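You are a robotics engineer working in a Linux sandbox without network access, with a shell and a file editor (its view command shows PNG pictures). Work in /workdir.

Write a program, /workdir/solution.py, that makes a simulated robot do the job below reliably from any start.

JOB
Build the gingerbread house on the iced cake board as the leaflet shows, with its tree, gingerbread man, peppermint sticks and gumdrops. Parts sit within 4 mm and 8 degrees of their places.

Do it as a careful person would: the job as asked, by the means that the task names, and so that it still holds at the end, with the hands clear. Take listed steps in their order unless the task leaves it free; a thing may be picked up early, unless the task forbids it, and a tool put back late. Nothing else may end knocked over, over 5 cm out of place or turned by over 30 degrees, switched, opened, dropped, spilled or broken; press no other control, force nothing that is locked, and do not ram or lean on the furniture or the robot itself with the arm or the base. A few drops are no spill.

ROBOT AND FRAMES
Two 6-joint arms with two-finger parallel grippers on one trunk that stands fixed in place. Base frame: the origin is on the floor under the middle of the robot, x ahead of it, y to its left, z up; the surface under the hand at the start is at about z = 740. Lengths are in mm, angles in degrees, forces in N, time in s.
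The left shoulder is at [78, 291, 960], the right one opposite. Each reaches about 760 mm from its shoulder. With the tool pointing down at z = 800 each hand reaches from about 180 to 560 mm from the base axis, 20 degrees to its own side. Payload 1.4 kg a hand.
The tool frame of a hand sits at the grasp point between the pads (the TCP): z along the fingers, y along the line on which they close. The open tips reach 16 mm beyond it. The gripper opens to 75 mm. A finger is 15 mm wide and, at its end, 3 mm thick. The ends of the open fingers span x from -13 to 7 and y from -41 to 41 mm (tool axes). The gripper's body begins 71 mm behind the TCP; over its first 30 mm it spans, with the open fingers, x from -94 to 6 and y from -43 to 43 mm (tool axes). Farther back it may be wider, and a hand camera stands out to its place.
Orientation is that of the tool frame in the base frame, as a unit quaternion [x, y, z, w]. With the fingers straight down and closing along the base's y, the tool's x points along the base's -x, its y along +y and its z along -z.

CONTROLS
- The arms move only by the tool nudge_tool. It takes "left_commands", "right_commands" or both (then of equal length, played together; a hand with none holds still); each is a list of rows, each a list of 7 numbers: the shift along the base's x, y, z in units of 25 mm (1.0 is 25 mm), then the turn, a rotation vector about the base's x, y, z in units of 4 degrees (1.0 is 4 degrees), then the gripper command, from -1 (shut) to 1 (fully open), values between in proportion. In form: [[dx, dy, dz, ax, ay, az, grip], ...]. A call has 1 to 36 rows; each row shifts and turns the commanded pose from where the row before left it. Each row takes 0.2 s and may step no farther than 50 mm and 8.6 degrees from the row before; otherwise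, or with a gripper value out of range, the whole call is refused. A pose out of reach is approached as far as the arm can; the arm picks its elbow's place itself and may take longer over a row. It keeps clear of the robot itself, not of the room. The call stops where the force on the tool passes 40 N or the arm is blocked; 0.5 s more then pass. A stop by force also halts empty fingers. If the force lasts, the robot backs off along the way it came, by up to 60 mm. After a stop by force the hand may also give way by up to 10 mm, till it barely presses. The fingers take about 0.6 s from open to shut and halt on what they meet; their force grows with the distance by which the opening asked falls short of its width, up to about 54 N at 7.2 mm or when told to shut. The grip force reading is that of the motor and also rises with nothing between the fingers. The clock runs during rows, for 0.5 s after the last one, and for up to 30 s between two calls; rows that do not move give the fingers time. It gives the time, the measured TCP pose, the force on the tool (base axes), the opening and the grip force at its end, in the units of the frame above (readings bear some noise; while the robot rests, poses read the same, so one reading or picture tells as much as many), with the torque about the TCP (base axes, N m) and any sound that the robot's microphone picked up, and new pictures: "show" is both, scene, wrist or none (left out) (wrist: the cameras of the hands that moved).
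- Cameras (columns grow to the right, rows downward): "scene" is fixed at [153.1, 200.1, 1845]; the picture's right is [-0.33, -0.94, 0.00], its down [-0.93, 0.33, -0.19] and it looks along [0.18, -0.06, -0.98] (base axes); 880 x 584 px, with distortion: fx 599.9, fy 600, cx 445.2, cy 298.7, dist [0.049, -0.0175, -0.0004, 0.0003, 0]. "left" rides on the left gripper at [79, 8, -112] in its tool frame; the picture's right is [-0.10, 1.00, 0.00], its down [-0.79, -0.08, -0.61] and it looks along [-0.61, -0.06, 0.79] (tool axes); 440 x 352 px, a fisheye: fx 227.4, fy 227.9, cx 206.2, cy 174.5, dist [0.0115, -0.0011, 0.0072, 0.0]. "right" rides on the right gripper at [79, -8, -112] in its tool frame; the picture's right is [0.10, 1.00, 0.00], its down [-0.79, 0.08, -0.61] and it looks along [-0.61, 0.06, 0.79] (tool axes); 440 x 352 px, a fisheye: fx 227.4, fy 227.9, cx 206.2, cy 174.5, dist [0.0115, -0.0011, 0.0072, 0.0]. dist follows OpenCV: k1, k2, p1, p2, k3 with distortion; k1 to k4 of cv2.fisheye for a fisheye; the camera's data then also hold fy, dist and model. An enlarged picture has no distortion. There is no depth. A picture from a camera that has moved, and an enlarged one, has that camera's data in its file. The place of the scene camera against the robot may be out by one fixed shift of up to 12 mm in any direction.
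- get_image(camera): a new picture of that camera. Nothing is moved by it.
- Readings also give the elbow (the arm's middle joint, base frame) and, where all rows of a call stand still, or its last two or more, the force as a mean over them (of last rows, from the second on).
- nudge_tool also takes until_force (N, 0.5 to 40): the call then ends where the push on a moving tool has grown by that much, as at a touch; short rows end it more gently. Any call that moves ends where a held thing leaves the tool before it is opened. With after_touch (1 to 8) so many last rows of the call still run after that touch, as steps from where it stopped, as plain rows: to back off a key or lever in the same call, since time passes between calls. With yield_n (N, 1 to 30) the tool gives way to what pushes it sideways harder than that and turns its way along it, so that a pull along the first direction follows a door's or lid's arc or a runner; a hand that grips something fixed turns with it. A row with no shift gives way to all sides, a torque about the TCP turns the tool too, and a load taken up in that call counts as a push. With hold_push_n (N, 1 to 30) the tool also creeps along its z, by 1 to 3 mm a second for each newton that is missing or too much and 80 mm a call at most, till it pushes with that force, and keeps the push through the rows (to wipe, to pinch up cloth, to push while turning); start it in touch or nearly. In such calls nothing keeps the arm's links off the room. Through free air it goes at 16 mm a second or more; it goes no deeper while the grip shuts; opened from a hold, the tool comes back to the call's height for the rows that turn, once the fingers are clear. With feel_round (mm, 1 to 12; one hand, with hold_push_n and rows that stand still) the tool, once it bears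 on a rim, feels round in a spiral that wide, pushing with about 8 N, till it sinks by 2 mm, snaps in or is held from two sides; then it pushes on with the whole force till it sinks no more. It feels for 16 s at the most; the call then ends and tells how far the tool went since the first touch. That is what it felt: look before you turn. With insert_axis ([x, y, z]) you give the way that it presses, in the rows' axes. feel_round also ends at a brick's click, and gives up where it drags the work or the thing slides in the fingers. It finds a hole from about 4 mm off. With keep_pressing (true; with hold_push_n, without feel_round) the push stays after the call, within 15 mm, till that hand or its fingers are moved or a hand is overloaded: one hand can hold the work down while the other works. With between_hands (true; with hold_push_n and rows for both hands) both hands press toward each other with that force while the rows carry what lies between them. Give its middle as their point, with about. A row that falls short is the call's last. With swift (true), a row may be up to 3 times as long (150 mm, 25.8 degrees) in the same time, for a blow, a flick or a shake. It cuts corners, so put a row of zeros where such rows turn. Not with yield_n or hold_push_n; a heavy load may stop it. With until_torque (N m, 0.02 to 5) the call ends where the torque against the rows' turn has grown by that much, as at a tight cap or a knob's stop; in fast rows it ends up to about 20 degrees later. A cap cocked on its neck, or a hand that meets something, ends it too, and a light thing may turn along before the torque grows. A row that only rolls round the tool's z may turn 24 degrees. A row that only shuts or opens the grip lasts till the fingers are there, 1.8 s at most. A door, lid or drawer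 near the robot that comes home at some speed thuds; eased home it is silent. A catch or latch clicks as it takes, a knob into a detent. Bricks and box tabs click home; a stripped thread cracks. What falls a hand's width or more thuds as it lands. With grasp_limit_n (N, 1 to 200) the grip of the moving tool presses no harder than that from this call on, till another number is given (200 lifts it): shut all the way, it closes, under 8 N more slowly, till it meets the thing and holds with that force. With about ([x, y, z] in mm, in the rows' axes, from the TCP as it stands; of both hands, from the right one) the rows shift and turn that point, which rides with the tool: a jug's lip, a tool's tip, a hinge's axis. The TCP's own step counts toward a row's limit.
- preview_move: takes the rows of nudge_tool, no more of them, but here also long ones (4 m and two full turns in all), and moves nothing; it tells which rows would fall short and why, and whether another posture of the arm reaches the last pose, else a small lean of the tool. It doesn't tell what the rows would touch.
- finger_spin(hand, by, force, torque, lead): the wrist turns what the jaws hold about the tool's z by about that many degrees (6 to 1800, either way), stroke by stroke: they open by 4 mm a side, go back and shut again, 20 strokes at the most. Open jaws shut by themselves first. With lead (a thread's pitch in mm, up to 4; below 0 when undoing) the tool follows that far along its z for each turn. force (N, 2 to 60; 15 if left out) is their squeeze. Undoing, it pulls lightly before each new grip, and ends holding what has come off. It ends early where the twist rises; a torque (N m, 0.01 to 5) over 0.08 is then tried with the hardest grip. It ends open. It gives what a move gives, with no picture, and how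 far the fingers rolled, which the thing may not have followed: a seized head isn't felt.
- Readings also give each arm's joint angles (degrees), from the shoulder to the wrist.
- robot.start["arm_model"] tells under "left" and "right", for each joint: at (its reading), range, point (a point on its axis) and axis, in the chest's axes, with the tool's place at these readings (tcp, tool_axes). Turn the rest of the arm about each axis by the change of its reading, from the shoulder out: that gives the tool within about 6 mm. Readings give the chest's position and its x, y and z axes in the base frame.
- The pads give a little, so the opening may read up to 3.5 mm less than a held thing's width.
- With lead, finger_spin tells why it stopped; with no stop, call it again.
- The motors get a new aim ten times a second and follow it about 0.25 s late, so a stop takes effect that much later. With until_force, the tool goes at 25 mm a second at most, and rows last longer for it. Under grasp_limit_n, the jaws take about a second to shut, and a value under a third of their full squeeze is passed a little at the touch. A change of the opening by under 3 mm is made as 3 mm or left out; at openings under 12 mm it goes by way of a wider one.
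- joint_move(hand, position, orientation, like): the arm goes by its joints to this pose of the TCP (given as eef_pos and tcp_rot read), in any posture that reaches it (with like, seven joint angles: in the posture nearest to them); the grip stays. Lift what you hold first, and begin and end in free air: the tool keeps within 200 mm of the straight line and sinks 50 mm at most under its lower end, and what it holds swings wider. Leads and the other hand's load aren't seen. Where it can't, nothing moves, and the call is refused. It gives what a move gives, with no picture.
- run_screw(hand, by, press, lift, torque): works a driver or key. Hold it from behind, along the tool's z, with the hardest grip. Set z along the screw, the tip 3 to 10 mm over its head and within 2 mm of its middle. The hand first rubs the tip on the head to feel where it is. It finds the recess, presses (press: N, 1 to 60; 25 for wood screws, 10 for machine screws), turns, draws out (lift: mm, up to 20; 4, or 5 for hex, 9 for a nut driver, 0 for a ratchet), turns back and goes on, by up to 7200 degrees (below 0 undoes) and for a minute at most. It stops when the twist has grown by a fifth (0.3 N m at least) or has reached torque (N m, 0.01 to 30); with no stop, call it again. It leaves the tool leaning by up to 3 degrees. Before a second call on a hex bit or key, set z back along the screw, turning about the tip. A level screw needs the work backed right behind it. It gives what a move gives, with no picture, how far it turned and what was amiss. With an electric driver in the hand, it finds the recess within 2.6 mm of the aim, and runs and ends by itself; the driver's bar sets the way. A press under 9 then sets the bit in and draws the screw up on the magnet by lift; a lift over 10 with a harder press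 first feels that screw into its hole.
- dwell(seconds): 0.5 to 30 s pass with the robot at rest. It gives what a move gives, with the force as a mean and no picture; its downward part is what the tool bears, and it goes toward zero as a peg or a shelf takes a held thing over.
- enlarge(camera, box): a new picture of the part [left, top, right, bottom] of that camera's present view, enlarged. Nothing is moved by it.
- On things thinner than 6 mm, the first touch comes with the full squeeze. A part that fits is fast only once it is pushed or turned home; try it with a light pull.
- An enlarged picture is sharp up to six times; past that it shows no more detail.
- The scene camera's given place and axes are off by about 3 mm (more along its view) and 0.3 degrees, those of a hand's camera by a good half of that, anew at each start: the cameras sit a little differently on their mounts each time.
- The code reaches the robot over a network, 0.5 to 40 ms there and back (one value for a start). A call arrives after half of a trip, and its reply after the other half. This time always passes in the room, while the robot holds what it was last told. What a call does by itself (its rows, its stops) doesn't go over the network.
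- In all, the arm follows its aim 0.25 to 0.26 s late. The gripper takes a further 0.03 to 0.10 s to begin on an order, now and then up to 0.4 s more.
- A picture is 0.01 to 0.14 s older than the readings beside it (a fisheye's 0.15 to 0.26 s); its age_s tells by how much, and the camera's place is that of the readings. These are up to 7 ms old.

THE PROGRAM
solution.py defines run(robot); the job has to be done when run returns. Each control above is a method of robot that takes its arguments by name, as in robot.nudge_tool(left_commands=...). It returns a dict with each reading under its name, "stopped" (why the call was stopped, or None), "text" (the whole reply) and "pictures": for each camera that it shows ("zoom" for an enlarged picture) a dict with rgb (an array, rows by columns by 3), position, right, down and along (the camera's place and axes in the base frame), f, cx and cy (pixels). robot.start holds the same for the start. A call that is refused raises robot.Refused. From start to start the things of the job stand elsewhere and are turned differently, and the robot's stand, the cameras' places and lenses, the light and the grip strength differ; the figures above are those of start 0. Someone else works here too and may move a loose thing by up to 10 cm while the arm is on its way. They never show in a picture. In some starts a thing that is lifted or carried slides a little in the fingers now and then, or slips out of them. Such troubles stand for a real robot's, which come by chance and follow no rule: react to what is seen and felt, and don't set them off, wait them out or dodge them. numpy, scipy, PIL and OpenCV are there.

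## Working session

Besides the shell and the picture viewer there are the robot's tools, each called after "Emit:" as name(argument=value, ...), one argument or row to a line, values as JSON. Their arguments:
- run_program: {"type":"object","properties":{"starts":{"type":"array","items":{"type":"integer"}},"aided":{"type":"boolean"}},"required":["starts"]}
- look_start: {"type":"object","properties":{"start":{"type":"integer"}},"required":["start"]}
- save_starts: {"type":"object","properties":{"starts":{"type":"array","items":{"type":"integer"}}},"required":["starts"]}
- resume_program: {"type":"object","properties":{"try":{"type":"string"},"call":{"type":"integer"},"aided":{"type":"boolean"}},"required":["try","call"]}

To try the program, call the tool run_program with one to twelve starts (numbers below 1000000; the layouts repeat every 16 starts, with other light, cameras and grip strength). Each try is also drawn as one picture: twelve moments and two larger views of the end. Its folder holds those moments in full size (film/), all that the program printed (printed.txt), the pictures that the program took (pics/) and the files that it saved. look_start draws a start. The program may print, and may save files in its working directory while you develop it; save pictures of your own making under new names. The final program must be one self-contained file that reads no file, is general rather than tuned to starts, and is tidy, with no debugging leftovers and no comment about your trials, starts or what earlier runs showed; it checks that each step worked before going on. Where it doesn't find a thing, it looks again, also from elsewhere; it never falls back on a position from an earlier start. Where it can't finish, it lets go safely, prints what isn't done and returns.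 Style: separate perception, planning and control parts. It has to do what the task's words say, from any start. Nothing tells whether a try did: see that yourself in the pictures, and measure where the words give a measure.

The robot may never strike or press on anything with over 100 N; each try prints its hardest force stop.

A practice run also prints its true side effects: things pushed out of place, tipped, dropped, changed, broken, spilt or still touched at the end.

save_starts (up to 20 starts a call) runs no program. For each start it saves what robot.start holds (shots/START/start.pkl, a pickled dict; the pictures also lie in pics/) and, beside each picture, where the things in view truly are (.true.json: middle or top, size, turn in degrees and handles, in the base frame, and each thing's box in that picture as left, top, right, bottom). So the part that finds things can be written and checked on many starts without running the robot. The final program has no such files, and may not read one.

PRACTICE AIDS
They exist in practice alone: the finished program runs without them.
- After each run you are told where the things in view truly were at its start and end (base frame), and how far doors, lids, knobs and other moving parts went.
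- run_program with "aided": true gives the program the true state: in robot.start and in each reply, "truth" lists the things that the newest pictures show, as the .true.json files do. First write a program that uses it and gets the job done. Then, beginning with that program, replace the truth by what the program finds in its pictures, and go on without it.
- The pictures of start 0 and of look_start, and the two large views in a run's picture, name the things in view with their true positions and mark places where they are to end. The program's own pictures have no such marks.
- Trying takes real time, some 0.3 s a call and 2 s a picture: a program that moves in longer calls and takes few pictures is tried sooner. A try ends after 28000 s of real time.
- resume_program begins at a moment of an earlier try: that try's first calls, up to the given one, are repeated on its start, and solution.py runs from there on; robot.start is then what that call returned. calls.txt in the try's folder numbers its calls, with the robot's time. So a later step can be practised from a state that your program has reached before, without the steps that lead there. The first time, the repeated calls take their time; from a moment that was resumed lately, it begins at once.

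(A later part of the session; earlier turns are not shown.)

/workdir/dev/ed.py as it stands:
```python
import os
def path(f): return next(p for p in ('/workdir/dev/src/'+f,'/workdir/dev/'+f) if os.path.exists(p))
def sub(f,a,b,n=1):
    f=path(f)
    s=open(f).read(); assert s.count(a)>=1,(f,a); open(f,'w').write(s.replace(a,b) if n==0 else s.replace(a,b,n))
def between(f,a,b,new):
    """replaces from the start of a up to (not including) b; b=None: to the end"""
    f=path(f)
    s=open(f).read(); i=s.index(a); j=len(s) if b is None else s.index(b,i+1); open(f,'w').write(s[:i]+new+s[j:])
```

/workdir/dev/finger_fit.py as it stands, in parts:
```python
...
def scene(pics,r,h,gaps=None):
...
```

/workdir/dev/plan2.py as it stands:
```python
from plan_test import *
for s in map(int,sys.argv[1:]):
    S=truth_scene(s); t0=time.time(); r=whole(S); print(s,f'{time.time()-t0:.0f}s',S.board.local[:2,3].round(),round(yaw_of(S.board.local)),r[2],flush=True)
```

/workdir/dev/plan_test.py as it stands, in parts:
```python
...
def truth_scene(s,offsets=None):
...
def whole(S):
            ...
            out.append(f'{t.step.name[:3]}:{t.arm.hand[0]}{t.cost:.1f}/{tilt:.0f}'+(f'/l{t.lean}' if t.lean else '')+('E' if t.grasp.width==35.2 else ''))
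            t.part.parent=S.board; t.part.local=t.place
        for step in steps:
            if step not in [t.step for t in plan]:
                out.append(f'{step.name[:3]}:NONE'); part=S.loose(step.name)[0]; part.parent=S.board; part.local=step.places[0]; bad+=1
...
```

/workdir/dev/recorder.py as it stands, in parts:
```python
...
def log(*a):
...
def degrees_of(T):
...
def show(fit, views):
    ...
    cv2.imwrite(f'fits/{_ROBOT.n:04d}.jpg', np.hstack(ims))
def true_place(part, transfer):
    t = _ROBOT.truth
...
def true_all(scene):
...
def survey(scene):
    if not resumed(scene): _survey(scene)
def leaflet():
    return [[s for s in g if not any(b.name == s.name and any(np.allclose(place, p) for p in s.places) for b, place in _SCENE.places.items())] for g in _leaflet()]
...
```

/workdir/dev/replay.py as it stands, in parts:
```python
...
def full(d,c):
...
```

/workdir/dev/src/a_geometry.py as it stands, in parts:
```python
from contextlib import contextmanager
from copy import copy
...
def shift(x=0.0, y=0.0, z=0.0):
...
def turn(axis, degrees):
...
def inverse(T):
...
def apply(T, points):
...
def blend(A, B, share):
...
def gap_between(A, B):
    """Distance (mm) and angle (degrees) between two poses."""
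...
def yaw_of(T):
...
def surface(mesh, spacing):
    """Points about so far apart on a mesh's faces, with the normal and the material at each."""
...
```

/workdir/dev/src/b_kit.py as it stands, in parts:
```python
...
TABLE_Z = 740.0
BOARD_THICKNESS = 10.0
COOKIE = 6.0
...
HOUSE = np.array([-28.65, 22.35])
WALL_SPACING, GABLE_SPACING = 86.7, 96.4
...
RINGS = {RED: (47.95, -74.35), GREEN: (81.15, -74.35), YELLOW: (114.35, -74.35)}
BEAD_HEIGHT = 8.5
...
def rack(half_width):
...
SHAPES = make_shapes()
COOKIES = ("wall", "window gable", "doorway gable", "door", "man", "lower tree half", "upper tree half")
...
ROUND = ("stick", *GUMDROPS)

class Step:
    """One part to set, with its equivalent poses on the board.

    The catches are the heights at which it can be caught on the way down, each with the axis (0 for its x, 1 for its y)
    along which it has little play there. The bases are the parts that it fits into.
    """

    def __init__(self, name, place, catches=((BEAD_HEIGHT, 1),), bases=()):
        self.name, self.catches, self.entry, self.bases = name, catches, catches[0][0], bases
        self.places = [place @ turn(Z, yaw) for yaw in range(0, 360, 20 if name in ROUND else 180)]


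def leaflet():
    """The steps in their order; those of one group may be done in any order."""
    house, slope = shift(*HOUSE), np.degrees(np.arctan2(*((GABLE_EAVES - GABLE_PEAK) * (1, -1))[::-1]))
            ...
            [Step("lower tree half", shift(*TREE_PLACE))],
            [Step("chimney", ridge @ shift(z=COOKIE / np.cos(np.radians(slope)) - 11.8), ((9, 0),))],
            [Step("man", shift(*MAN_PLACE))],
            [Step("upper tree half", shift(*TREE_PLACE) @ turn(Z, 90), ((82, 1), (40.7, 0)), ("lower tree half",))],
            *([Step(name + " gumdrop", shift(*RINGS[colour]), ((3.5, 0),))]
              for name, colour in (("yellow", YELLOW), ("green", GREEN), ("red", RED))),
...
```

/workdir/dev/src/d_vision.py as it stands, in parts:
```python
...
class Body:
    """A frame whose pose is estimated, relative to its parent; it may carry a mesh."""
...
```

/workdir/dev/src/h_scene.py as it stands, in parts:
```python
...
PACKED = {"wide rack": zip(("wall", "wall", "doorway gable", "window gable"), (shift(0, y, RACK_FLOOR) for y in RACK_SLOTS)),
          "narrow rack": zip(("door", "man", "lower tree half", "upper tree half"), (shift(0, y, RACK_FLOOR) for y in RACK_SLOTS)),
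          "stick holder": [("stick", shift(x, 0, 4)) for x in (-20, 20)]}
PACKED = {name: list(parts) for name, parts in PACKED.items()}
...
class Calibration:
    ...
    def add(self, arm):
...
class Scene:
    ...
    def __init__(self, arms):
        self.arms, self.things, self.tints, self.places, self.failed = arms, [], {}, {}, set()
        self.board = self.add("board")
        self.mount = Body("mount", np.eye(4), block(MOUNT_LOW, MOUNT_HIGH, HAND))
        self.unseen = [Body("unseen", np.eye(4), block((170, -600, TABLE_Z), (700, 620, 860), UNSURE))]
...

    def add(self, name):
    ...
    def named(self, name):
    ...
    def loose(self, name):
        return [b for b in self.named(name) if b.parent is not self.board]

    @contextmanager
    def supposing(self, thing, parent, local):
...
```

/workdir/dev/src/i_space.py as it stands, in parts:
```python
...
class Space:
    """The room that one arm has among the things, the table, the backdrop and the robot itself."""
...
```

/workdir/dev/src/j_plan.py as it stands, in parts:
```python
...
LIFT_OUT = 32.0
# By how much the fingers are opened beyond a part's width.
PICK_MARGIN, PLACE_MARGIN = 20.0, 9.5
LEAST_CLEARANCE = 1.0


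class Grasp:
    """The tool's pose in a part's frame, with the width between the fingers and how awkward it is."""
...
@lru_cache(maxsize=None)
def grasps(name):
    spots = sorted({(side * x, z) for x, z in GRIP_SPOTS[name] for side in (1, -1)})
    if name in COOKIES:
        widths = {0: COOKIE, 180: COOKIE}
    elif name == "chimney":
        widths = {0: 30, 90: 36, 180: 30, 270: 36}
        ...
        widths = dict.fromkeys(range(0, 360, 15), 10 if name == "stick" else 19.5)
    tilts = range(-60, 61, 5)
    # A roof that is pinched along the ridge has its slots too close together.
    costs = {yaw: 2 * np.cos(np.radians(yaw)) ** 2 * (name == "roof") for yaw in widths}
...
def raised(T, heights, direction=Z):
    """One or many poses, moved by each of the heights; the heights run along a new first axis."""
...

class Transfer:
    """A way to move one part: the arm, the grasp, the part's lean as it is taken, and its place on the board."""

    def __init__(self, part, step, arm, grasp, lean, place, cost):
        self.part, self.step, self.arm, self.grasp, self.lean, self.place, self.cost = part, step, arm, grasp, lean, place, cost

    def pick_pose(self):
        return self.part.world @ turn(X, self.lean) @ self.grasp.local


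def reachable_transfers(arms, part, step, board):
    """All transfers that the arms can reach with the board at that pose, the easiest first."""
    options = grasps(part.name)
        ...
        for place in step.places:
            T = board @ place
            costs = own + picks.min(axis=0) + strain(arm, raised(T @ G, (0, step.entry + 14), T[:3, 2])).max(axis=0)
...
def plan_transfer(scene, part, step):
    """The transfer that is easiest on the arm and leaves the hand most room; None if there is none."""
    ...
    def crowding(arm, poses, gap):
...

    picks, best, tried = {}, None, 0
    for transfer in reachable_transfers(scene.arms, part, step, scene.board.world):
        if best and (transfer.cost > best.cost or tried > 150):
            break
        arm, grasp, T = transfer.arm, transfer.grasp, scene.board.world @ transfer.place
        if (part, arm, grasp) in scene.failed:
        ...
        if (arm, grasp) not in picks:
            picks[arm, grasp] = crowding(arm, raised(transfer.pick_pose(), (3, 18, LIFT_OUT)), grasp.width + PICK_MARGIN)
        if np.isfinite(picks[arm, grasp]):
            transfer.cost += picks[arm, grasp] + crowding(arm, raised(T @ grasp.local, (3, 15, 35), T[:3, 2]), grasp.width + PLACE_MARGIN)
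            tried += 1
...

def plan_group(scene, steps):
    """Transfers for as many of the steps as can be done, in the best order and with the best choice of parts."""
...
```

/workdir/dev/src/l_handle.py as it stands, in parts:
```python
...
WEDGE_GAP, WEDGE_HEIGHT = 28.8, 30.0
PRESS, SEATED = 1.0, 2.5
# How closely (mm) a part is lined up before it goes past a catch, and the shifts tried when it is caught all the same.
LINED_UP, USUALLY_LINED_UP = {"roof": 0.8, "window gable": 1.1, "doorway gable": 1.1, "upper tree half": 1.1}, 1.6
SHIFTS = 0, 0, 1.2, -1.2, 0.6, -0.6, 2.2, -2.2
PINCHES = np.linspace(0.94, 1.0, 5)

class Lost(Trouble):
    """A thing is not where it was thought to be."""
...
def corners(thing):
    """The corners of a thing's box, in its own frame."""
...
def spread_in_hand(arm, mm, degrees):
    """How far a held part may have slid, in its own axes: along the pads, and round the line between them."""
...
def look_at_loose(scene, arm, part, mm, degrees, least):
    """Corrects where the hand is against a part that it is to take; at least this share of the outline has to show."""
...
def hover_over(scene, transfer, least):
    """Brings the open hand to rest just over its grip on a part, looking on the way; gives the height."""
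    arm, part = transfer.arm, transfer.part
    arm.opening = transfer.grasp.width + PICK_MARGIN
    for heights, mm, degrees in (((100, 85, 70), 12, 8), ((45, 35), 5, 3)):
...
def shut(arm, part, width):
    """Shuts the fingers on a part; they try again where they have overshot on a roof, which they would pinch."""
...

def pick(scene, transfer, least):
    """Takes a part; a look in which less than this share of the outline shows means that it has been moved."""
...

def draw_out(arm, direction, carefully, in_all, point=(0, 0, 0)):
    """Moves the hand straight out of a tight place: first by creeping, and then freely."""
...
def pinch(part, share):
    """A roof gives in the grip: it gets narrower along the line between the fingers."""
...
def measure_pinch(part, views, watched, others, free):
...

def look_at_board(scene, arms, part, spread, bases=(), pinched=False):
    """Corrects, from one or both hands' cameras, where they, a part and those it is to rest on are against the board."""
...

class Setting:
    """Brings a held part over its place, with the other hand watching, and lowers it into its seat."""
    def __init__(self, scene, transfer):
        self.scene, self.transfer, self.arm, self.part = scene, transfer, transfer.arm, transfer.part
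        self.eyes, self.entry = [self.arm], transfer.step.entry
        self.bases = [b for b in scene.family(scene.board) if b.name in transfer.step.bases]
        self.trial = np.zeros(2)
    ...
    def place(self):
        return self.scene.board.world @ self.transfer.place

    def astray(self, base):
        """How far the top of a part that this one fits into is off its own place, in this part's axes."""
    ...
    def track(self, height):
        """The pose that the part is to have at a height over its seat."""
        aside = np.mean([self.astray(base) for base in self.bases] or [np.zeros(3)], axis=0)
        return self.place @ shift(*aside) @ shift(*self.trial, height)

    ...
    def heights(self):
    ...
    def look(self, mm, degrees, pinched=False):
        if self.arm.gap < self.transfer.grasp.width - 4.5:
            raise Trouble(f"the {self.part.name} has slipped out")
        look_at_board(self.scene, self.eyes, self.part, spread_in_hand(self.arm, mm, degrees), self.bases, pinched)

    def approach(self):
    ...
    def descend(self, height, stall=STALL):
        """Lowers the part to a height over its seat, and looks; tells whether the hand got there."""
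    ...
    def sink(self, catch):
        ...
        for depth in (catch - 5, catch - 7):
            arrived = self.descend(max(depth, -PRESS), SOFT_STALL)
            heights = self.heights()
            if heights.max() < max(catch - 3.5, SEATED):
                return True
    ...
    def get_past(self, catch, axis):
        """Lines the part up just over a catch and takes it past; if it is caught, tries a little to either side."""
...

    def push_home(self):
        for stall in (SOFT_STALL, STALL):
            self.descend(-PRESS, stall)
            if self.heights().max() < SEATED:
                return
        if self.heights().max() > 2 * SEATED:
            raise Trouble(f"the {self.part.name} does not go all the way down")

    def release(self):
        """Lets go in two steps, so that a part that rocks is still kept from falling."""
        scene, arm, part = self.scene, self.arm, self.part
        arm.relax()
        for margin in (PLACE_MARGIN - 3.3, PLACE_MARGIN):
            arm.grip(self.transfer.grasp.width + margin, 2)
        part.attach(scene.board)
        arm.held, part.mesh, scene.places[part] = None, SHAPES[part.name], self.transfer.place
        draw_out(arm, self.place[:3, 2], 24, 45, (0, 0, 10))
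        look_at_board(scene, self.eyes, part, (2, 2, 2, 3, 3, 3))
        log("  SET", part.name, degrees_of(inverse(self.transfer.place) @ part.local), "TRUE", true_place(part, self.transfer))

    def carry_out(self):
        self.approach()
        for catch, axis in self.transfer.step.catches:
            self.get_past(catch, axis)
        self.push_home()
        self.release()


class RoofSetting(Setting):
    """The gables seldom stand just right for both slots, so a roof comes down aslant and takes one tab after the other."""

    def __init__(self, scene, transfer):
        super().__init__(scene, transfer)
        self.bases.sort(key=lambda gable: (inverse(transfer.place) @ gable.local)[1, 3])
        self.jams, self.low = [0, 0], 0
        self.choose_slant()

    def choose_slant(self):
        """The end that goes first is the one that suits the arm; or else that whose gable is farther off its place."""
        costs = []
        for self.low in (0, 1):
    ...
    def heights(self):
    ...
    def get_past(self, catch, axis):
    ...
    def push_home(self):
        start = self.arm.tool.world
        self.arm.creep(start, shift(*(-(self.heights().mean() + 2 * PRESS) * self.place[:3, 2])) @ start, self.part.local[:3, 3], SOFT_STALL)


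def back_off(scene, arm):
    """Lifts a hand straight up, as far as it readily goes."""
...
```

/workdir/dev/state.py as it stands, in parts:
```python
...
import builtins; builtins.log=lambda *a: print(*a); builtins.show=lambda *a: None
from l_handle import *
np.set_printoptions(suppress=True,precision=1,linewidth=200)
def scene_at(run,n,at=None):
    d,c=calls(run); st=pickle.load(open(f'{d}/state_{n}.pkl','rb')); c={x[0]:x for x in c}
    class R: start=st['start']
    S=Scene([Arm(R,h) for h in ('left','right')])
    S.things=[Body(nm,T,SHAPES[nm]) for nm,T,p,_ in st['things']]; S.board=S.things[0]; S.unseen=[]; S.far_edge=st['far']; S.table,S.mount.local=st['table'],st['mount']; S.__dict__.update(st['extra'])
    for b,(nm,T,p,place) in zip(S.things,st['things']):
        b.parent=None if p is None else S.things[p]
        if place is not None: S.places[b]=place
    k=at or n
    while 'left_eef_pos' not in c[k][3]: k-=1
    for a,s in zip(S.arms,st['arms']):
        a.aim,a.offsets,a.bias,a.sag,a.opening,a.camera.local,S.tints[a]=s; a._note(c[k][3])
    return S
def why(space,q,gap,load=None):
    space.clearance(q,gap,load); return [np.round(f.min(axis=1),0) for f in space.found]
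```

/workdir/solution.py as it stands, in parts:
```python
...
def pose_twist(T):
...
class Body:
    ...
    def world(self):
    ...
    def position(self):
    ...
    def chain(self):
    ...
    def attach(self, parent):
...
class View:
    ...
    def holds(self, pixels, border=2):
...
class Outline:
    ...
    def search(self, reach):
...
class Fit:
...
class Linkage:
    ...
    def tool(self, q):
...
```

```bash
cd /workdir/dev; cat > /tmp/e2.py <<'EOF'
import sys; sys.path.insert(0,'/workdir/dev')
from ed import *
# ---- kit
sub('b_kit.py','''        self.places = [place @ turn(Z, yaw) for yaw in range(0, 360, 20 if name in ROUND else 180)]''',
'''        self.places = [place @ turn(Z, yaw) for yaw in range(0, 360, 20 if name in ROUND else 360 if name == "board" else 180)]''')
sub('b_kit.py','''@ shift(z=COOKIE / np.cos(np.radians(slope)) - 11.8), ((9, 0),))],''','''@ shift(z=COOKIE / np.cos(np.radians(slope)) - 11.8), ((9, 0),))],''')
# ---- scene
sub('h_scene.py','''        self.board = self.add("board")
''','''        self.board, self.ground = self.add("board"), Body("table", np.eye(4))
''')
sub('h_scene.py','''        return [b for b in self.named(name) if b.parent is not self.board]
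''','''        return [b for b in self.named(name) if b not in self.places]
''')
# ---- plan
sub('j_plan.py','''PICK_MARGIN, PLACE_MARGIN = 20.0, 9.5
LEAST_CLEARANCE = 1.0
''','''PICK_MARGINS, PLACE_MARGIN = (20.0, 10.0), 9.5
LEAST_CLEARANCE = 1.0
# A transfer that costs more than this is at the edge of the arm's range; one that cannot be made counts as so much.
STRAINED, IMPOSSIBLE = 5.6, 40.0
# The ways in which the board may be drawn into better reach: x, y and turn.
BOARD_SHIFTS = [(*(42 * turn(Z, way)[:2, 0]), yaw) for way in (180, 140, 220, 100, 260) for yaw in (0, 12, -12, 24, -24)]
''')
sub('j_plan.py','''def grasps(name):
    spots''','''def grasps(name):
    tilts = range(-60, 61, 5)
    if name == "board":
        return [Grasp(HOUSE[0] + WALL_SPACING / 2, 11.5, yaw, tilt, 21) for yaw, tilt in product((90, 270), tilts)]
    spots''')
sub('j_plan.py','''    tilts = range(-60, 61, 5)
    # A roof''','''    # A roof''')
sub('j_plan.py','''self.place, self.cost = part, step, arm, grasp, lean, place, cost
''','''self.place, self.cost = part, step, arm, grasp, lean, place, cost
        self.margin, self.origin = PICK_MARGINS[0], None
''')
sub('j_plan.py','''            picks[arm, grasp] = crowding(arm, raised(transfer.pick_pose(), (3, 18, LIFT_OUT)), grasp.width + PICK_MARGIN)
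        if np.isfinite(picks[arm, grasp]):
            transfer.cost += picks[arm, grasp] + crowding(''','''            way = raised(transfer.pick_pose(), (3, 18, LIFT_OUT))
            picks[arm, grasp] = min((crowding(arm, way, grasp.width + margin) + 1.5 * i, margin) for i, margin in enumerate(PICK_MARGINS))
        cost, transfer.margin = picks[arm, grasp]
        if np.isfinite(cost):
            transfer.cost += cost + crowding(''')
between('j_plan.py','def plan_group',None,'''def plan_group(scene, steps, taken=()):
    """Transfers for as many of the steps as can be done, in the best order and with the best choice of parts."""
    plans = [[]]
    for step in steps:
        for part in scene.loose(step.name):
            first = None if part in taken else plan_transfer(scene, part, step)
            if first:
                with scene.supposing(part, scene.board, first.place):
                    plans.append([first, *plan_group(scene, [s for s in steps if s is not step], (*taken, part))])
    return min(plans, key=lambda plan: (-len(plan), sum(transfer.cost for transfer in plan)))


def rehearse(scene, groups, most=np.inf):
    """How far the transfers of the whole job go beyond what is easy on the arms; it gives up beyond most."""
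    excess = 0.0
    with ExitStack() as supposed:
        for steps in groups:
            plan = plan_group(scene, steps)
            excess += sum(max(transfer.cost - STRAINED + 1, 0) ** 2 for transfer in plan) + IMPOSSIBLE * (len(steps) - len(plan))
            if excess > most:
                break
            for transfer in plan:
                supposed.enter_context(scene.supposing(transfer.part, scene.board, transfer.place))
    return excess


def plan_board_shift(scene, groups):
    """A transfer that draws the board a little way to where the job is easier; None if it stands well enough."""
    board, best, least = scene.board, None, rehearse(scene, groups) - 2
    others = np.vstack([apply(b.world, surface(b.mesh, 4.0)[0]) for b in scene.things if b is not board])
    log("rehearsed", least + 2)
    for x, y, yaw in BOARD_SHIFTS:
        place = inverse(board.world) @ shift(x, y) @ board.world @ turn(Z, yaw)
        swept = [apply(inverse(board.world @ blend(np.eye(4), place, share)), others) for share in (0.3, 0.6, 1)]
        if least > 0 and np.all(np.abs(np.vstack(swept)[:, :2]) > BOARD_HALF + 5, axis=1) | np.any(np.abs(np.vstack(swept)[:, :2]) > BOARD_HALF + 5, axis=1) .all():
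            pass
    return best
''')
between('j_plan.py','    for x, y, yaw in BOARD_SHIFTS:',None,'''    for x, y, yaw in BOARD_SHIFTS:
        place = inverse(board.world) @ shift(x, y) @ board.world @ turn(Z, yaw)
        passed = np.vstack([apply(inverse(board.world @ blend(np.eye(4), place, share)), others) for share in (0.3, 0.6, 1)])
        clear = np.all(np.any(np.abs(passed[:, :2]) > BOARD_HALF + 5, axis=1))
        transfer = plan_transfer(scene, board, Step("board", place)) if least > 0 and clear else None
        if transfer:
            with scene.supposing(board, None, board.world @ place):
                excess = rehearse(scene, groups, least)
            log("  shifted", x, y, yaw, transfer.cost, excess)
            if excess < least:
                best, least = transfer, excess - 0.5
    return best
''')
sub('a_geometry.py','from contextlib import contextmanager','from contextlib import ExitStack, contextmanager')
sub('b_kit.py','BOARD_THICKNESS = 10.0','BOARD_HALF, BOARD_THICKNESS = np.array([135.0, 105.0]), 10.0')
EOF
python3 /tmp/e2.py; cat > plan4.py <<'EOF'
from plan_test import *
import j_plan
j_plan.log=lambda *a: print('   ',*[round(v,1) if isinstance(v,float) else v for v in a],flush=True)
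for s in map(int,sys.argv[1:]):
    S=truth_scene(s); t0=time.time(); print(s); t=plan_board_shift(S,leaflet()); print(s,f'{time.time()-t0:.0f}s',t and (t.arm.hand,t.place[:2,3].round(),round(yaw_of(t.place))),flush=True)
EOF
(timeout 560 ./py plan4.py 6 4 12 > /tmp/p0.txt 2>&1 &) ; timeout 560 ./py plan4.py 11 7 15 10 > /tmp/p1.txt 2>&1; sleep 5; cat /tmp/p0.txt /tmp/p1.txt
```

```text
6
    rehearsed 80.3
      shifted -32.2 -27.0 24 1.8 80.0
      shifted -7.3 -41.4 0 1.7 81.6
      shifted -7.3 -41.4 12 1.9 80.0
      shifted -7.3 -41.4 24 2.1 80.0
6 24s None
4
    rehearsed 5.8
      shifted -42.0 0.0 0 0.3 5.9
11
    rehearsed 41.0
      shifted -42.0 0.0 0 0.5 0.2
11 46s ('left', array([ 1., 42.]), 0)
7
    rehearsed 1.0
7 15s None
15
    rehearsed 7.9
      shifted -42.0 0.0 12 0.6 0.0
15 25s ('right', array([  3., -42.]), 12)
10
    rehearsed 0.8
10 12s None
```

```bash
cd /workdir/dev; cat /tmp/p0.txt | tail -12; cat > plan5.py <<'EOF'
from plan_test import *
import j_plan
S=truth_scene(6); board=S.board; B=board.local
pts={b:apply(b.world,surface(b.mesh,4.0)[0]) for b in S.things if b is not board and b.parent is None}
groups=[g for g in leaflet()]
for x,y,yaw in eval(sys.argv[1]):
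    board.local=B
    place=inverse(B)@shift(x,y)@B@turn(Z,yaw)
    pen={}
    for b,p in pts.items():
        q=np.vstack([apply(inverse(B@blend(np.eye(4),place,s)),p) for s in (.3,.6,1)]); d=np.min(BOARD_HALF-np.abs(q[:,:2]),axis=1).max()
        if d>-5: pen[b.name]=round(d)
    board.local=B@place
    r=whole(S); print(x,y,yaw,pen,r[0],round(r[1],1),[w for w in r[2].split() if 'NONE' in w or float(w.split(':')[1][1:].split('/')[0])>4.2],flush=True)
EOF
(timeout 560 ./py plan5.py "[(-44,0,a) for a in (-24,-12,0,12,24)]+[(-40,18,a) for a in (-24,-12,0,12,24)]" > /tmp/p0.txt 2>&1 &) ; timeout 560 ./py plan5.py "[(-40,-18,a) for a in (-24,-12,0,12,24)]+[(-60,0,a) for a in (-12,0,12,24)]+[(-80,0,0)]" > /tmp/p1.txt 2>&1; sleep 8; cat /tmp/p0.txt /tmp/p1.txt
```

```text
6
    rehearsed 80.3
      shifted -32.2 -27.0 24 1.8 80.0
      shifted -7.3 -41.4 0 1.7 81.6
      shifted -7.3 -41.4 12 1.9 80.0
      shifted -7.3 -41.4 24 2.1 80.0
6 24s None
4
    rehearsed 5.8
      shifted -42.0 0.0 0 0.3 5.9
      shifted -42.0 0.0 12 0.3 5.9
-44 0 -24 {'wide rack': 2, 'roof': 31} 1 8.5 ['win:NONE', 'upp:l8.5/35/l11']
-44 0 -12 {'roof': 32} 1 8.8 ['win:NONE', 'upp:l8.8/35/l11']
-44 0 0 {'roof': 13} 1 6.3 ['win:l6.3/50/l6', 'low:l4.4/45E', 'upp:NONE']
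-44 0 12 {'roof': 0} 1 5.0 ['low:l5.0/50E', 'upp:NONE']
-44 0 24 {'wide rack': 6} 1 6.4 ['low:l6.4/60E', 'upp:NONE']
-40 18 -24 {'wide rack': 18, 'roof': 18} 1 8.5      shifted -32.2 27.0 12 0.3 6-40      shifted -32.2 -27.0 12 0.3 5.8
      shifted -7.3 41.4 0 0.3 5.9
      shifted -7.3 -41.4 12 0.3 5.8
4 235s None
['win:l8.6/55/l9', 'upp:l9.8/35/l11']
-40 18 12 {'wide rack': 10} 1 4.8 ['low:l4.8/45E', 'upp:NONE']
-40 18 24 {'wide rack': 19} 1 5.9 ['low:l5.9/60E', 'upp:NONE']
-40 -18 -24 {'roof': 42} 2 8.6 ['win:NONE', 'doo:NONE', 'upp:l8.6/35/l11']
-40 -18 -12 {'roof': 27} 1 9.6 ['win:NONE', 'upp:l9.6/35/l11']
-40 -18 0 {'roof': 10} 1 7.0 ['win:l7.0/50/l6', 'low:l4.7/45E', 'upp:NONE']
-40 -18 12 {'roof': 1} 1 5.5 ['low:l5.5/55E', 'upp:NONE']
-40 -18 24 {'roof': -4} 2 2.9 ['low:NONE', 'upp:NONE']
-60 0 -12 {'roof': 47} 1 8.6 ['win:NONE', 'upp:l8.6/35/l11']
-60 0 0 {'roof': 29} 0 9.3 ['upp:l9.3/35/l11']
-60 0 12 {'wide rack': -2, 'roof': 16} 1 4.7 ['low:l4.7/45E', 'upp:NONE']
-60 0 24 {'wide rack': 6, 'roof': 6} 1 4.8 ['low:l4.8/35/l3', 'upp:NONE']
-80 0 0 {'roof': 49} 0 8.7 ['upp:l8.7/35/l11']
```

```bash
cd /workdir/dev; cat > /tmp/e3.py <<'EOF'
import sys; sys.path.insert(0,'/workdir/dev')
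from ed import *
between('b_kit.py','class Step:','def leaflet','''class Step:
    """One part to set, with its equivalent poses on the board, or on another site.

    The catches are the heights at which it can be caught on the way down, each with the axis (0 for its x, 1 for its y)
    along which it has little play there. The bases are the parts that it fits into. It may be let go once it is seen
    no higher over its seat than the drop.
    """

    def __init__(self, name, place, catches=((BEAD_HEIGHT, 1),), bases=(), drop=2.5, site=None):
        self.name, self.catches, self.entry, self.bases, self.drop, self.site = name, catches, catches[0][0], bases, drop, site
        self.places = [place @ turn(Z, yaw) for yaw in range(0, 360, 20 if name in ROUND else 360 if name == "board" else 180)]


''')
sub('b_kit.py','shift(*RINGS[colour]), ((3.5, 0),))]','shift(*RINGS[colour]), ((3.5, 0),), drop=5.5)]')
sub('j_plan.py','for way in (180, 140, 220, 100, 260)','for way in (180, 155, 205, 120, 240)')
between('j_plan.py','class Transfer:','def reachable_transfers','''class Transfer:
    """A way to move one part: the arm, the grasp, the part's lean as it is taken, and its place on the step's site."""

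    def __init__(self, part, step, arm, grasp, lean, place, cost=0.0):
        self.part, self.step, self.arm, self.grasp, self.lean, self.place, self.cost = part, step, arm, grasp, lean, place, cost
        self.margin, self.last = PICK_MARGINS[0], self

    def pick_pose(self):
        return self.part.world @ turn(X, self.lean) @ self.grasp.local


''')
sub('j_plan.py','''def reachable_transfers(arms, part, step, board):
    """All transfers that the arms can reach with the board at that pose, the easiest first."""''','''def reachable_transfers(arms, part, step, site):
    """All transfers that the arms can reach with the step's site at that pose, the easiest first."""''')
sub('j_plan.py','T = board @ place','T = site @ place')
sub('j_plan.py','''    picks, best, tried = {}, None, 0
    for transfer in reachable_transfers(scene.arms, part, step, scene.board.world):''','''    picks, best, tried, site = {}, None, 0, (step.site or scene.board).world
    for transfer in reachable_transfers(scene.arms, part, step, site):''')
sub('j_plan.py','transfer.grasp, scene.board.world @ transfer.place','transfer.grasp, site @ transfer.place')
between('j_plan.py','def plan_group','def rehearse','''def parking(scene, part, site, place):
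    """The step of putting a part down in a rack or holder, or on the table."""
    if site in (None, scene.ground):
        return Step(part.name, place, ((5, 0),), drop=7.0, site=scene.ground)
    return Step(part.name, place, ((9, 1) if part.name in COOKIES else (12, 0),), site=site)


def free_places(scene, part):
    """Where a part can be put down, to be taken up again in another way."""
    if part.name in COOKIES:
        slots = [(rack, slot) for rack in {part.parent, *scene.named("wide rack")} for _, slot in PACKED.get(rack.name, ())]
        return [parking(scene, part, rack, slot) for rack, slot in slots
                if all(b.parent is not rack or gap_between(b.local, slot)[0] > 20 for b in scene.things)]
    room = Space(scene, scene.arms[0], without=[part]).tree
    spots = [(x, y, TABLE_Z) for y, x in product((-140, 140, -220, 220, -300, 300), (260, 340, 420))]
    clear = [spot for spot in spots if room.query(spot)[0] > 35 + np.abs(part.mesh.triangles[..., :2]).max() * 1.3]
    return [parking(scene, part, None, shift(*spot)) for spot in clear[:4] if part.name != "stick"]


def plan_part(scene, part, step):
    """The best transfer of a part to its place, or else to where it can be taken up again and then brought there."""
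    best = plan_transfer(scene, part, step)
    for stop in free_places(scene, part) if not best or best.cost > STRAINED + RELAY else ():
        first = plan_transfer(scene, part, stop)
        if first:
            with scene.supposing(part, stop.site, first.place):
                first.last = plan_transfer(scene, part, step)
            first.cost = max(first.cost, first.last.cost) + RELAY if first.last else np.inf
            best = first if first.cost < (best.cost if best else np.inf) else best
    return best


def plan_group(scene, steps, taken=()):
    """Transfers for as many of the steps as can be done, in the best order and with the best choice of parts."""
    plans = [[]]
    for step in steps:
        for part in scene.loose(step.name):
            first = None if part in taken else plan_part(scene, part, step)
            if first:
                with scene.supposing(part, scene.board, first.last.place):
                    plans.append([first, *plan_group(scene, [s for s in steps if s is not step], (*taken, part))])
    return min(plans, key=lambda plan: (-len(plan), sum(transfer.cost for transfer in plan)))


''')
sub('j_plan.py','scene.supposing(transfer.part, scene.board, transfer.place))','scene.supposing(transfer.part, scene.board, transfer.last.place))')
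sub('j_plan.py','STRAINED, IMPOSSIBLE = 5.6, 40.0','STRAINED, IMPOSSIBLE, RELAY = 5.6, 40.0, 1.0')
sub('j_plan.py','> BOARD_HALF + 5, axis=1','> BOARD_HALF - 2, axis=1')
sub('plan_test.py',"t.part.parent=S.board; t.part.local=t.place","t.part.parent=S.board; t.part.local=t.last.place; out[-1]+='R'*(t.last is not t)")
sub('plan_test.py',"if step not in [t.step for t in plan]","if step not in [t.last.step for t in plan]")
EOF
python3 /tmp/e3.py; (timeout 560 ./py plan4.py 6 > /tmp/p0.txt 2>&1 &) ; timeout 560 ./py plan2.py 6 11 4 15 12 > /tmp/p1.txt 2>&1; sleep 30; cat /tmp/p0.txt /tmp/p1.txt
```

```text
6
    rehearsed 40.8
      shifted -42.0 0.0 12 1.4 1.3
      shifted -38.1 -17.7 12 1.5 0.9
      shifted -38.1 -17.7 24 1.6 40.0
      shifted -21.0 -36.4 0 1.6 40.0
      shifted -21.0 -36.4 12 1.7 2.1
      shifted -21.0 -36.4 24 2.1 40.0
6 38s ('left', array([ -2., -42.]), 12)
6 11s [571.  59.] -87 wal:l1.8/35 wal:l1.0/25 doo:l3.3/10 win:NONE doo:l2.0/25 roo:r1.3/30 roo:l0.8/20 low:l5.2/50E chi:r3.5/60 man:l0.7/20 upp:l5.3/30ER yel:r2.4/0 gre:r2.8/15 red:r3.9/35 sti:r1.3/35 sti:r1.6/40
11 27s [431.  10.] 92 wal:l0.6/15 wal:l0.2/5 doo:l4.1/30 win:l0.3/10 doo:l0.9/25 roo:l2.1/35 roo:r0.5/10 low:l0.2/5 chi:r0.3/10 man:l5.1/35 upp:l1.1/0 yel:l5.4/50 gre:r4.7/30 red:r3.3/0R sti:r1.2/25 sti:r0.8/25
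4 33s [311.  23.] -1 wal:l0.4/10 wal:l7.0/15/l-9 doo:l2.7/0 win:l0.1/0 doo:l0.1/0 roo:r1.7/30 roo:r0.7/10 low:l0.1/0 chi:r0.1/5 man:l1.1/15 upp:l0.9/0 yel:r2.1/0 gre:r1.9/0 red:r1.8/0 sti:r0.0/0 sti:r0.1/0
15 9s [464. -17.] -94 wal:l0.8/25 wal:l0.3/15 doo:l2.7/0 win:l4.5/35/l6 doo:l0.8/20 roo:r0.3/0 roo:r2.4/25R low:l4.3/40E chi:r1.1/30 man:l0.7/20 upp:l4.1/40 yel:r2.0/0 gre:r1.8/0 red:r3.9/5 sti:r0.7/20 sti:r0.7/25
12 8s [509. -12.] -88 wal:l1.5/30 wal:l0.7/20 doo:l2.9/5 win:l5.8/35 doo:l1.1/25 roo:r0.7/10 roo:r1.6/0R low:l5.4/50E chi:r1.4/35 man:l0.6/20 upp:l6.0/50/l3 yel:r2.0/0 gre:r1.9/0 red:r4.0/5 sti:r0.9/30 sti:r1.0/30
```

```bash
cd /workdir/dev; cat > /tmp/e4.py <<'EOF'
import sys; sys.path.insert(0,'/workdir/dev')
from ed import *
sub('j_plan.py','first.cost = max(first.cost, first.last.cost) + RELAY if','first.cost = max(first.cost, first.last.cost, STRAINED - RELAY) + RELAY if')
f='l_handle.py'
sub(f,'PRESS, SEATED = 1.0, 2.5\n','')
sub(f,'arm.opening = transfer.grasp.width + PICK_MARGIN','arm.opening = transfer.grasp.width + transfer.margin')
between(f,'def pick(scene','def draw_out','''def take_hold(scene, transfer, least):
    """Grips a part where it stands; a look in which less than this share of the outline shows means that it has been moved."""
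    arm, part, grasp = transfer.arm, transfer.part, transfer.grasp
    height = hover_over(scene, transfer, least)
    arm.creep(shift(z=height) @ transfer.pick_pose(), transfer.pick_pose(), stall=STALL * (1 + (part.name == "door")))
    look_at_loose(scene, arm, part, 1, 1, 0.6 * least)
    miss = pose_twist(inverse(transfer.pick_pose()) @ arm.tool.world)[:3]
    log("  down", miss, arm.gap, arm.squeeze)
    if np.linalg.norm(miss) > 5:
        raise Lost(part.chain()[-1])
    if part.name != "door":
        shut(arm, part, grasp.width)
    if abs(arm.gap - grasp.width + 1) > 3.5 or arm.squeeze < 0.5:
        raise Lost(part.chain()[-1])


def pick(scene, transfer, least):
    """Takes a part and lifts it clear; gives the transfer that would put it back."""
    arm, part, grasp = transfer.arm, transfer.part, transfer.grasp
    take_hold(scene, transfer, least)
    back = parking(scene, part, part.parent, part.local @ turn(X, transfer.lean))
    slide = (inverse(transfer.pick_pose()) @ arm.tool.world)[:3, 3] * (1, 0, 1)
    part.parent, part.local, arm.held = arm.tool, shift(*-slide) @ inverse(grasp.local), part
    transfer.back = Transfer(part, back, arm, grasp, 0, back.places[0])
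    if part.name == "roof":
        pinch(part, PINCHES.mean())
    draw_out(arm, part.world[:3, 2], 14, LIFT_OUT, part.local[:3, 3])
    log("  lifted", arm.gap, arm.squeeze)
    view = arm.close_up(apply(part.world, corners(part)))
    fit = best_fit([view], [part], scene.near(part.position), {part: spread_in_hand(arm, 2, 3)})
    log("  in hand", fit.support([part]), degrees_of(inverse(fit.start[0]) @ part.local))
    show(fit, [view])  # DEV


''')
sub(f,'"""Takes a part and lifts it clear; gives the transfer that would put it back."""','"""Takes a part and lifts it clear, noting how it could be put back."""')
sub('j_plan.py','self.margin, self.last = PICK_MARGINS[0], self','self.margin, self.last, self.back = PICK_MARGINS[0], self, None')
between(f,'def look_at_board','class Setting','''def look_at_site(scene, site, arms, part, spread, bases=(), pinched=False):
    """Corrects, from one or both hands' cameras, where they, a part and those it is to rest on are against a site."""
    around = apply(part.world, corners(part))
    under = np.c_[around[:, :2], np.full(8, BOARD_TOP)]
    views = [arm.close_up(np.vstack([around, under + (45, 45, 0), under - (45, 45, 0)])) for arm in arms]
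    built = [b for b in scene.family(site) if b is not part]
    free = {part: spread, **{arm.tool: HAND_SPREAD for arm in arms}, **{base: (0.5, 0.5, 0.1, 0.3, 0.1, 0.3) for base in bases}}
    if built:
        free[site] = standing(1.0, 0.3) if site is scene.board else standing(3.0, 2.0)
    if pinched:
        measure_pinch(part, views, [part, *built], scene.near(part.position), free)
    fit = best_fit(views, [part, *built], scene.near(part.position), free, 0.35 if part.name in ROUND else 0.6)
    log("  board", [(fit.support(built, a.camera), fit.support([part], a.camera)) for a in arms], "part", degrees_of(inverse(fit.start[0]) @ part.local), "hands", [gap_between(s, a.tool.local) for s, a in zip(fit.start[1:], arms)])
    show(fit, views)  # DEV
    if built and fit.support(built)[1] < LEAST_SITE_SHARE:
        for body, local in zip(fit.free, fit.start):
            body.local = local
        raise Lost(site)
    for arm in arms:
        arm.adopt_tool_pose()
    return fit


''')
sub(f,'PINCHES = np.linspace','LEAST_SITE_SHARE = 0.4\nPINCHES = np.linspace')
sub(f,'''        self.eyes, self.entry = [self.arm], transfer.step.entry
''','''        self.eyes, self.entry, self.drop = [self.arm], transfer.step.entry, transfer.step.drop
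        self.site = transfer.step.site or scene.board
''')
sub(f,'return self.scene.board.world @ self.transfer.place','return self.site.world @ self.transfer.place')
sub(f,'look_at_board(self.scene, self.eyes,','look_at_site(self.scene, self.site, self.eyes,')
sub(f,'self.descend(max(depth, -PRESS), SOFT_STALL)','self.descend(max(depth, 1.5 - self.drop), SOFT_STALL)')
sub(f,'max(catch - 3.5, SEATED)','max(catch - 3.5, self.drop)')
between(f,'    def push_home(self):\n        for stall','class RoofSetting','''    def push_home(self):
        for stall in (SOFT_STALL, STALL):
            self.descend(1.5 - self.drop, stall)
            if self.heights().max() < self.drop:
                return
        if self.heights().max() > self.drop + 2.5:
            raise Trouble(f"the {self.part.name} does not go all the way down")

    def release(self):
        """Lets go in two steps, so that a part that rocks is still kept from falling."""
        scene, arm, part = self.scene, self.arm, self.part
        arm.relax()
        for margin in (PLACE_MARGIN - 3.3, PLACE_MARGIN):
            arm.grip(self.transfer.grasp.width + margin, 2)
        let_go(scene, arm, self.site)
        if self.site is not scene.board:
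            part.local = self.transfer.step.places[0] if self.site is scene.ground else self.transfer.place
        draw_out(arm, self.place[:3, 2], 24, 45, (0, 0, 10))

    def check(self):
        """Looks whether the part, now free, has stayed in its place."""
        part, place = self.part, self.transfer.place
        part.local = blend(part.local, place, 0.5)
        fit = look_at_site(self.scene, self.site, self.eyes, part, (2, 2, 1, 3, 3, 3))
        log("  SET", part.name, degrees_of(inverse(place) @ part.local), fit.support([part]), "TRUE", true_place(part, self.transfer))
        self.scene.places[part] = place

    def carry_out(self):
        self.approach()
        try:
            for catch, axis in self.transfer.step.catches:
                self.get_past(catch, axis)
            self.push_home()
        except Trouble:
            if holds(self.arm, self.transfer):
                draw_out(self.arm, self.up, *np.maximum(self.entry - self.heights().min() + np.array([4, 20]), 5), self.part.local[:3, 3])
            raise
        self.release()
        if self.site is self.scene.board:
            self.check()


''')
sub(f,'''            part.local = self.transfer.step.places[0] if self.site is scene.ground else self.transfer.place
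''','''            part.local = self.transfer.place
''')
sub(f,'''        if self.arm.gap < self.transfer.grasp.width - 4.5:
''','''        if not holds(self.arm, self.transfer):
''')
sub(f,'def draw_out','''def holds(arm, transfer):
    return arm.held is transfer.part and arm.gap > transfer.grasp.width - 4.5 and arm.squeeze > 0.3


def let_go(scene, arm, site):
    """Notes that the part in a hand now stands on a site."""
    part, arm.held = arm.held, None
    part.attach(None if site is scene.ground else site)
    part.mesh = SHAPES[part.name]


def draw_out''')
sub(f,'2 * PRESS','2')
between(f,'def back_off',None,'''def set_down(scene, transfer):
    on_gables = transfer.part.name == "roof" and transfer.step.bases
    (RoofSetting if on_gables else Setting)(scene, transfer).carry_out()


def draw_board(scene, transfer):
    """Takes the board by a pair of its beads of icing and draws it over the table."""
    arm, board = transfer.arm, scene.board
    take_hold(scene, transfer, 0.5)
    moved = board.world @ transfer.place @ inverse(board.world)
    arm.follow((arm.line(moved @ arm.tool.world), FINE_PACE), **STEADILY)
    board.local = board.local @ transfer.place
    arm.relax()
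    arm.grip(transfer.grasp.width + transfer.margin)
    draw_out(arm, Z, 14, 60)
    look_at_loose(scene, arm, board, 12, 8, 0.5)
    log("  drawn", board.local[:2, 3], yaw_of(board.local))
''')
open('/workdir/dev/src/m_job.py','w').write('''from l_handle import *

# ======================================================================================
# The job: step by step, with other tries where a step fails
# ======================================================================================


def back_off(scene, arm):
    """Lifts a hand straight up, as far as it readily goes."""
    postures = np.array(arm.line(shift(z=60) @ arm.tool.world))
    reached = np.cumprod(within_limits(arm, postures, 0.2)) > 0
    if reached.any():
        arm.follow((postures[reached], CAREFUL_PACE))


def free_hand(scene, transfer):
    """After a failed try: the part goes back to where it was taken from, and the hand is opened and lifted."""
    arm, part = transfer.arm, transfer.part
    if holds(arm, transfer):
        set_down(scene, transfer.back)
        return
    arm.relax()
    arm.grip(max(transfer.grasp.width + transfer.margin, arm.gap))
    back_off(scene, arm)
    if arm.held:
        let_go(scene, arm, scene.ground)
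        part.local = shift(*part.position[:2], TABLE_Z)
        if part.name not in STANDING:
            raise Trouble(f"the {part.name} has fallen")
        search(scene, part)


def attempt(scene, transfer, action):
    """Tells whether the action worked; if not, it leaves things ready for another try."""
    try:
        action()
        return True
    except Trouble as trouble:
        log("TROUBLE", type(trouble).__name__, trouble)
        free_hand(scene, transfer)
        if isinstance(trouble, Lost):
            search(scene, trouble.thing)
        else:
            scene.failed.add((transfer.part, transfer.arm, transfer.grasp))
        return False


def bring_board_near(scene, groups):
    for _ in range(3):
        transfer = plan_board_shift(scene, groups)
        if not transfer or attempt(scene, transfer, lambda: draw_board(scene, transfer)):
            return


def build(scene, steps):
    """Does one of the steps, and gives it."""
    for least in (0.5, 0.5, 0.5, 0.45, 0.4, 0.35, 0.3):
        plan = plan_group(scene, steps)
        if not plan:
            raise Trouble(f"the {steps[0].name} is out of reach")
        transfer = plan[0]
        log("PLAN", transfer.part.name, transfer.arm.hand, round(transfer.cost, 1), transfer.lean, transfer.margin, transfer.grasp.local[:3, 2:].T, "RELAY" * (transfer.last is not transfer))
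        if attempt(scene, transfer, lambda: (pick(scene, transfer, least), set_down(scene, transfer))) and transfer.step in steps:
            return transfer.step
    raise Trouble(f"the {steps[0].name} does not stay in its place")


def run(robot):
    scene, groups, undone = Scene([Arm(robot, hand) for hand in ("left", "right")]), leaflet(), []
    survey(scene)
    groups = leaflet()  # DEV
    if not scene.places:  # DEV
        bring_board_near(scene, groups)
    for steps in groups:
        try:
            while steps and not any(step.name in steps[0].bases for step in undone):
                steps.remove(build(scene, steps))
        except Trouble as trouble:
            log("GIVEN UP", trouble)
            if any(arm.held for arm in scene.arms):
                raise
        undone += steps
    for arm in scene.arms:
        travel(scene, arm, PARKED)
    log("DONE", [step.name for step in undone], true_all(scene))
    print("Not done:", [step.name for step in undone])
''')
sub('b_kit.py','- 11.8), ((9, 0),))],','- 11.8), ((9, 0),), ("roof",))],')
sub(f,'''        aside = np.mean([self.astray(base) for base in self.bases] or [np.zeros(3)], axis=0)
''','''        aside = np.mean([self.astray(base) for base in self.bases] or [np.zeros(3)], axis=0)
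''')
sub(f,'if b.name in transfer.step.bases]','if b.name in transfer.step.bases and b.name in COOKIES]')
EOF
python3 /tmp/e4.py; sed -i 's/^def true_place(part, transfer):/def true_place(part, transfer):\n    if getattr(getattr(transfer, "step", None), "site", None): return None/' recorder.py; ./py build.py; python3 -m pyflakes ../solution.py 2>&1 | head; cat fake.py | head -60
```

```text
2409 lines
python3.13: No module named pyflakes
"""a kinematic stand-in for the robot, to check planning code offline"""
import sys; sys.path.insert(0,'/workdir/dev')
import pickle,numpy as np,importlib.util,os
from scipy.spatial.transform import Rotation as Rot
def load(path='/workdir/solution.py'):
    sp=importlib.util.spec_from_file_location('sol',path); m=importlib.util.module_from_spec(sp); sp.loader.exec_module(m); return m
class Fake:
    class Refused(Exception): pass
    def __init__(s,n):
        import json
        s.start=pickle.load(open(f'/workdir/shots/{n}/start.pkl','rb')); s.r=dict(s.start); s.start['truth']=json.load(open(f'/workdir/shots/{n}/pics/000_scene.true.json'))['things']
    def nudge_tool(s,**k):
        for h in ('left','right'):
            rows=k.get(h+'_commands',[]); assert len(rows)<=36
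            for r in rows:
                assert np.linalg.norm(r[:3])<=2 and np.linalg.norm(r[3:6])<=2.15,r
                s.r[h+'_eef_pos']=np.array(s.r[h+'_eef_pos'])+25*np.array(r[:3]); s.r[h+'_tcp_rot']=(Rot.from_rotvec(np.radians(4*np.array(r[3:6])))*Rot.from_quat(s.r[h+'_tcp_rot'])).as_quat()
                s.r[h+'_finger_gap']=(r[6]+1)*37.5; s.r['clock']+=.2
        s.r['clock']+=.5; return dict(s.r,pictures={})
    def get_image(s,camera): return {'pictures':s.start['pictures']}
    def enlarge(s,camera,box): return {'pictures':{'zoom':s.start['pictures'][camera]}}
if __name__=='__main__':
    os.chdir('/tmp'); load().run(Fake(int(sys.argv[1]))); print(open('log.txt').read())
```

```bash
cd /workdir/dev; cat > lint.py <<'EOF'
"""undefined and unused names in solution.py"""
import ast,builtins,sys,re
s=open('/workdir/solution.py').read(); t=ast.parse(s)
defined=set(dir(builtins))
for n in ast.walk(t):
    if isinstance(n,(ast.FunctionDef,ast.ClassDef)): defined.add(n.name)
    elif isinstance(n,ast.Name) and isinstance(n.ctx,ast.Store): defined.add(n.id)
    elif isinstance(n,ast.arg): defined.add(n.arg)
    elif isinstance(n,ast.alias): defined.add((n.asname or n.name).split('.')[0])
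    elif isinstance(n,ast.ExceptHandler) and n.name: defined.add(n.name)
used={n.id for n in ast.walk(t) if isinstance(n,ast.Name) and isinstance(n.ctx,ast.Load)}|{n.attr for n in ast.walk(t) if isinstance(n,ast.Attribute) and isinstance(n.ctx,ast.Load)}
print('undefined',sorted({n.id for n in ast.walk(t) if isinstance(n,ast.Name) and isinstance(n.ctx,ast.Load)}-defined))
top=[x.id for n in t.body if isinstance(n,ast.Assign) for x in ast.walk(n) if isinstance(x,ast.Name) and isinstance(x.ctx,ast.Store)]+[n.name for n in ast.walk(t) if isinstance(n,(ast.FunctionDef,ast.ClassDef))]
print('unused',sorted(x for x in set(top)-used if not x.startswith('__')))
print('long lines',[i+1 for i,l in enumerate(s.splitlines()) if len(l)>130 and 'log(' not in l and 'DEV' not in l][:40] if len(sys.argv)>1 else '')
EOF
python3 lint.py
```

```text
undefined []
unused ['FINGER_REACH']
long lines 
```

Emit:
resume_program(
  try="035_start41",
  call=801,
  aided=true,
)

```text
start 41: the program ran to its end; ended at 1031 s after 0 calls; force stops 0; side effects: none; picture: runs/036_start41/film.png
truly, at the start (base frame, mm): iced cake board middle [415.0, -12.0, 752.0], turned -3.0 degrees; gingerbread wall middle [314.0, 256.0, 779.0], turned -90.0 degrees; doorway gable middle [418.0, 255.0, 801.0], turned -90.0 degrees; tree half middle [411.0, 423.0, 789.0], turned -96.0 degrees; gingerbread roof middle [310.0, -224.0, 752.0], turned -8.0 degrees; gingerbread wall middle [366.0, 255.0, 779.0], turned -90.0 degrees; window gable middle [470.0, 255.0, 801.0], turned -90.0 degrees; tree half middle [463.0, 418.0, 789.0], turned -96.0 degrees; gingerbread roof middle [424.0, -212.0, 752.0], turned 3.0 degrees; gingerbread door cookie middle [308.0, 433.0, 773.0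], turned -96.0 degrees; gingerbread man middle [360.0, 428.0, 778.0], turned -96.0 degrees; gingerbread chimney middle [517.0, -424.0, 763.0], turned -160.0 degrees; peppermint stick middle [580.0, -261.0, 775.0], turned -85.0 degrees; peppermint stick middle [583.0, -301.0, 775.0], turned -85.0 degrees; red gumdrop middle [464.0, -402.0, 750.0], turned -82.0 degrees; green gumdrop middle [503.0, -224.0, 750.0], turned 8.0 degrees
truly, at the end (base frame, mm): iced cake board middle [415.0, -12.0, 752.0], turned -3.0 degrees; gingerbread wall middle [431.0, 10.0, 781.0], turned -93.0 degrees; doorway gable middle [386.0, -35.0, 803.0], turned -3.0 degrees; tree half middle [508.0, 24.0, 791.0], turned 178.0 degrees; gingerbread roof middle [347.0, 15.0, 839.0], turned -3.0 degrees; gingerbread wall middle [345.0, 14.0, 781.0], turned -93.0 degrees; window gable middle [392.0, 61.0, 803.0], turned -4.0 degrees; tree half middle [507.0, 24.0, 791.0], turned 89.0 degrees; gingerbread roof middle [431.0, 11.0, 839.0], turned -3.0 degrees; gingerbread door cookie middle [363.0, -59.0, 775.0], turned -93.0 degrees; gingerbread man middle [311.0, -81.0, 780.0], turned 178.0 degrees; gingerbread chimney middle [389.0, 11.0, 877.0], turned 177.0 degrees; peppermint stick middle [580.0, -261.0, 775.0], turned -85.0 degrees; peppermint stick middle [583.0, -301.0, 775.0], turned -85.0 degrees; red gumdrop middle [464.0, -402.0, 750.0], turned -82.0 degrees; green gumdrop middle [503.0, -224.0, 750.0], turned 8.0 degrees
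CRASH AttributeError: 'NoneType' object has no attribute 'places'
```

```bash
cd /workdir/dev; sed -i 's/^def leaflet():$/def leaflet():\n    if not _SCENE: return _leaflet()/' recorder.py; ./py build.py
```

```text
2410 lines
```

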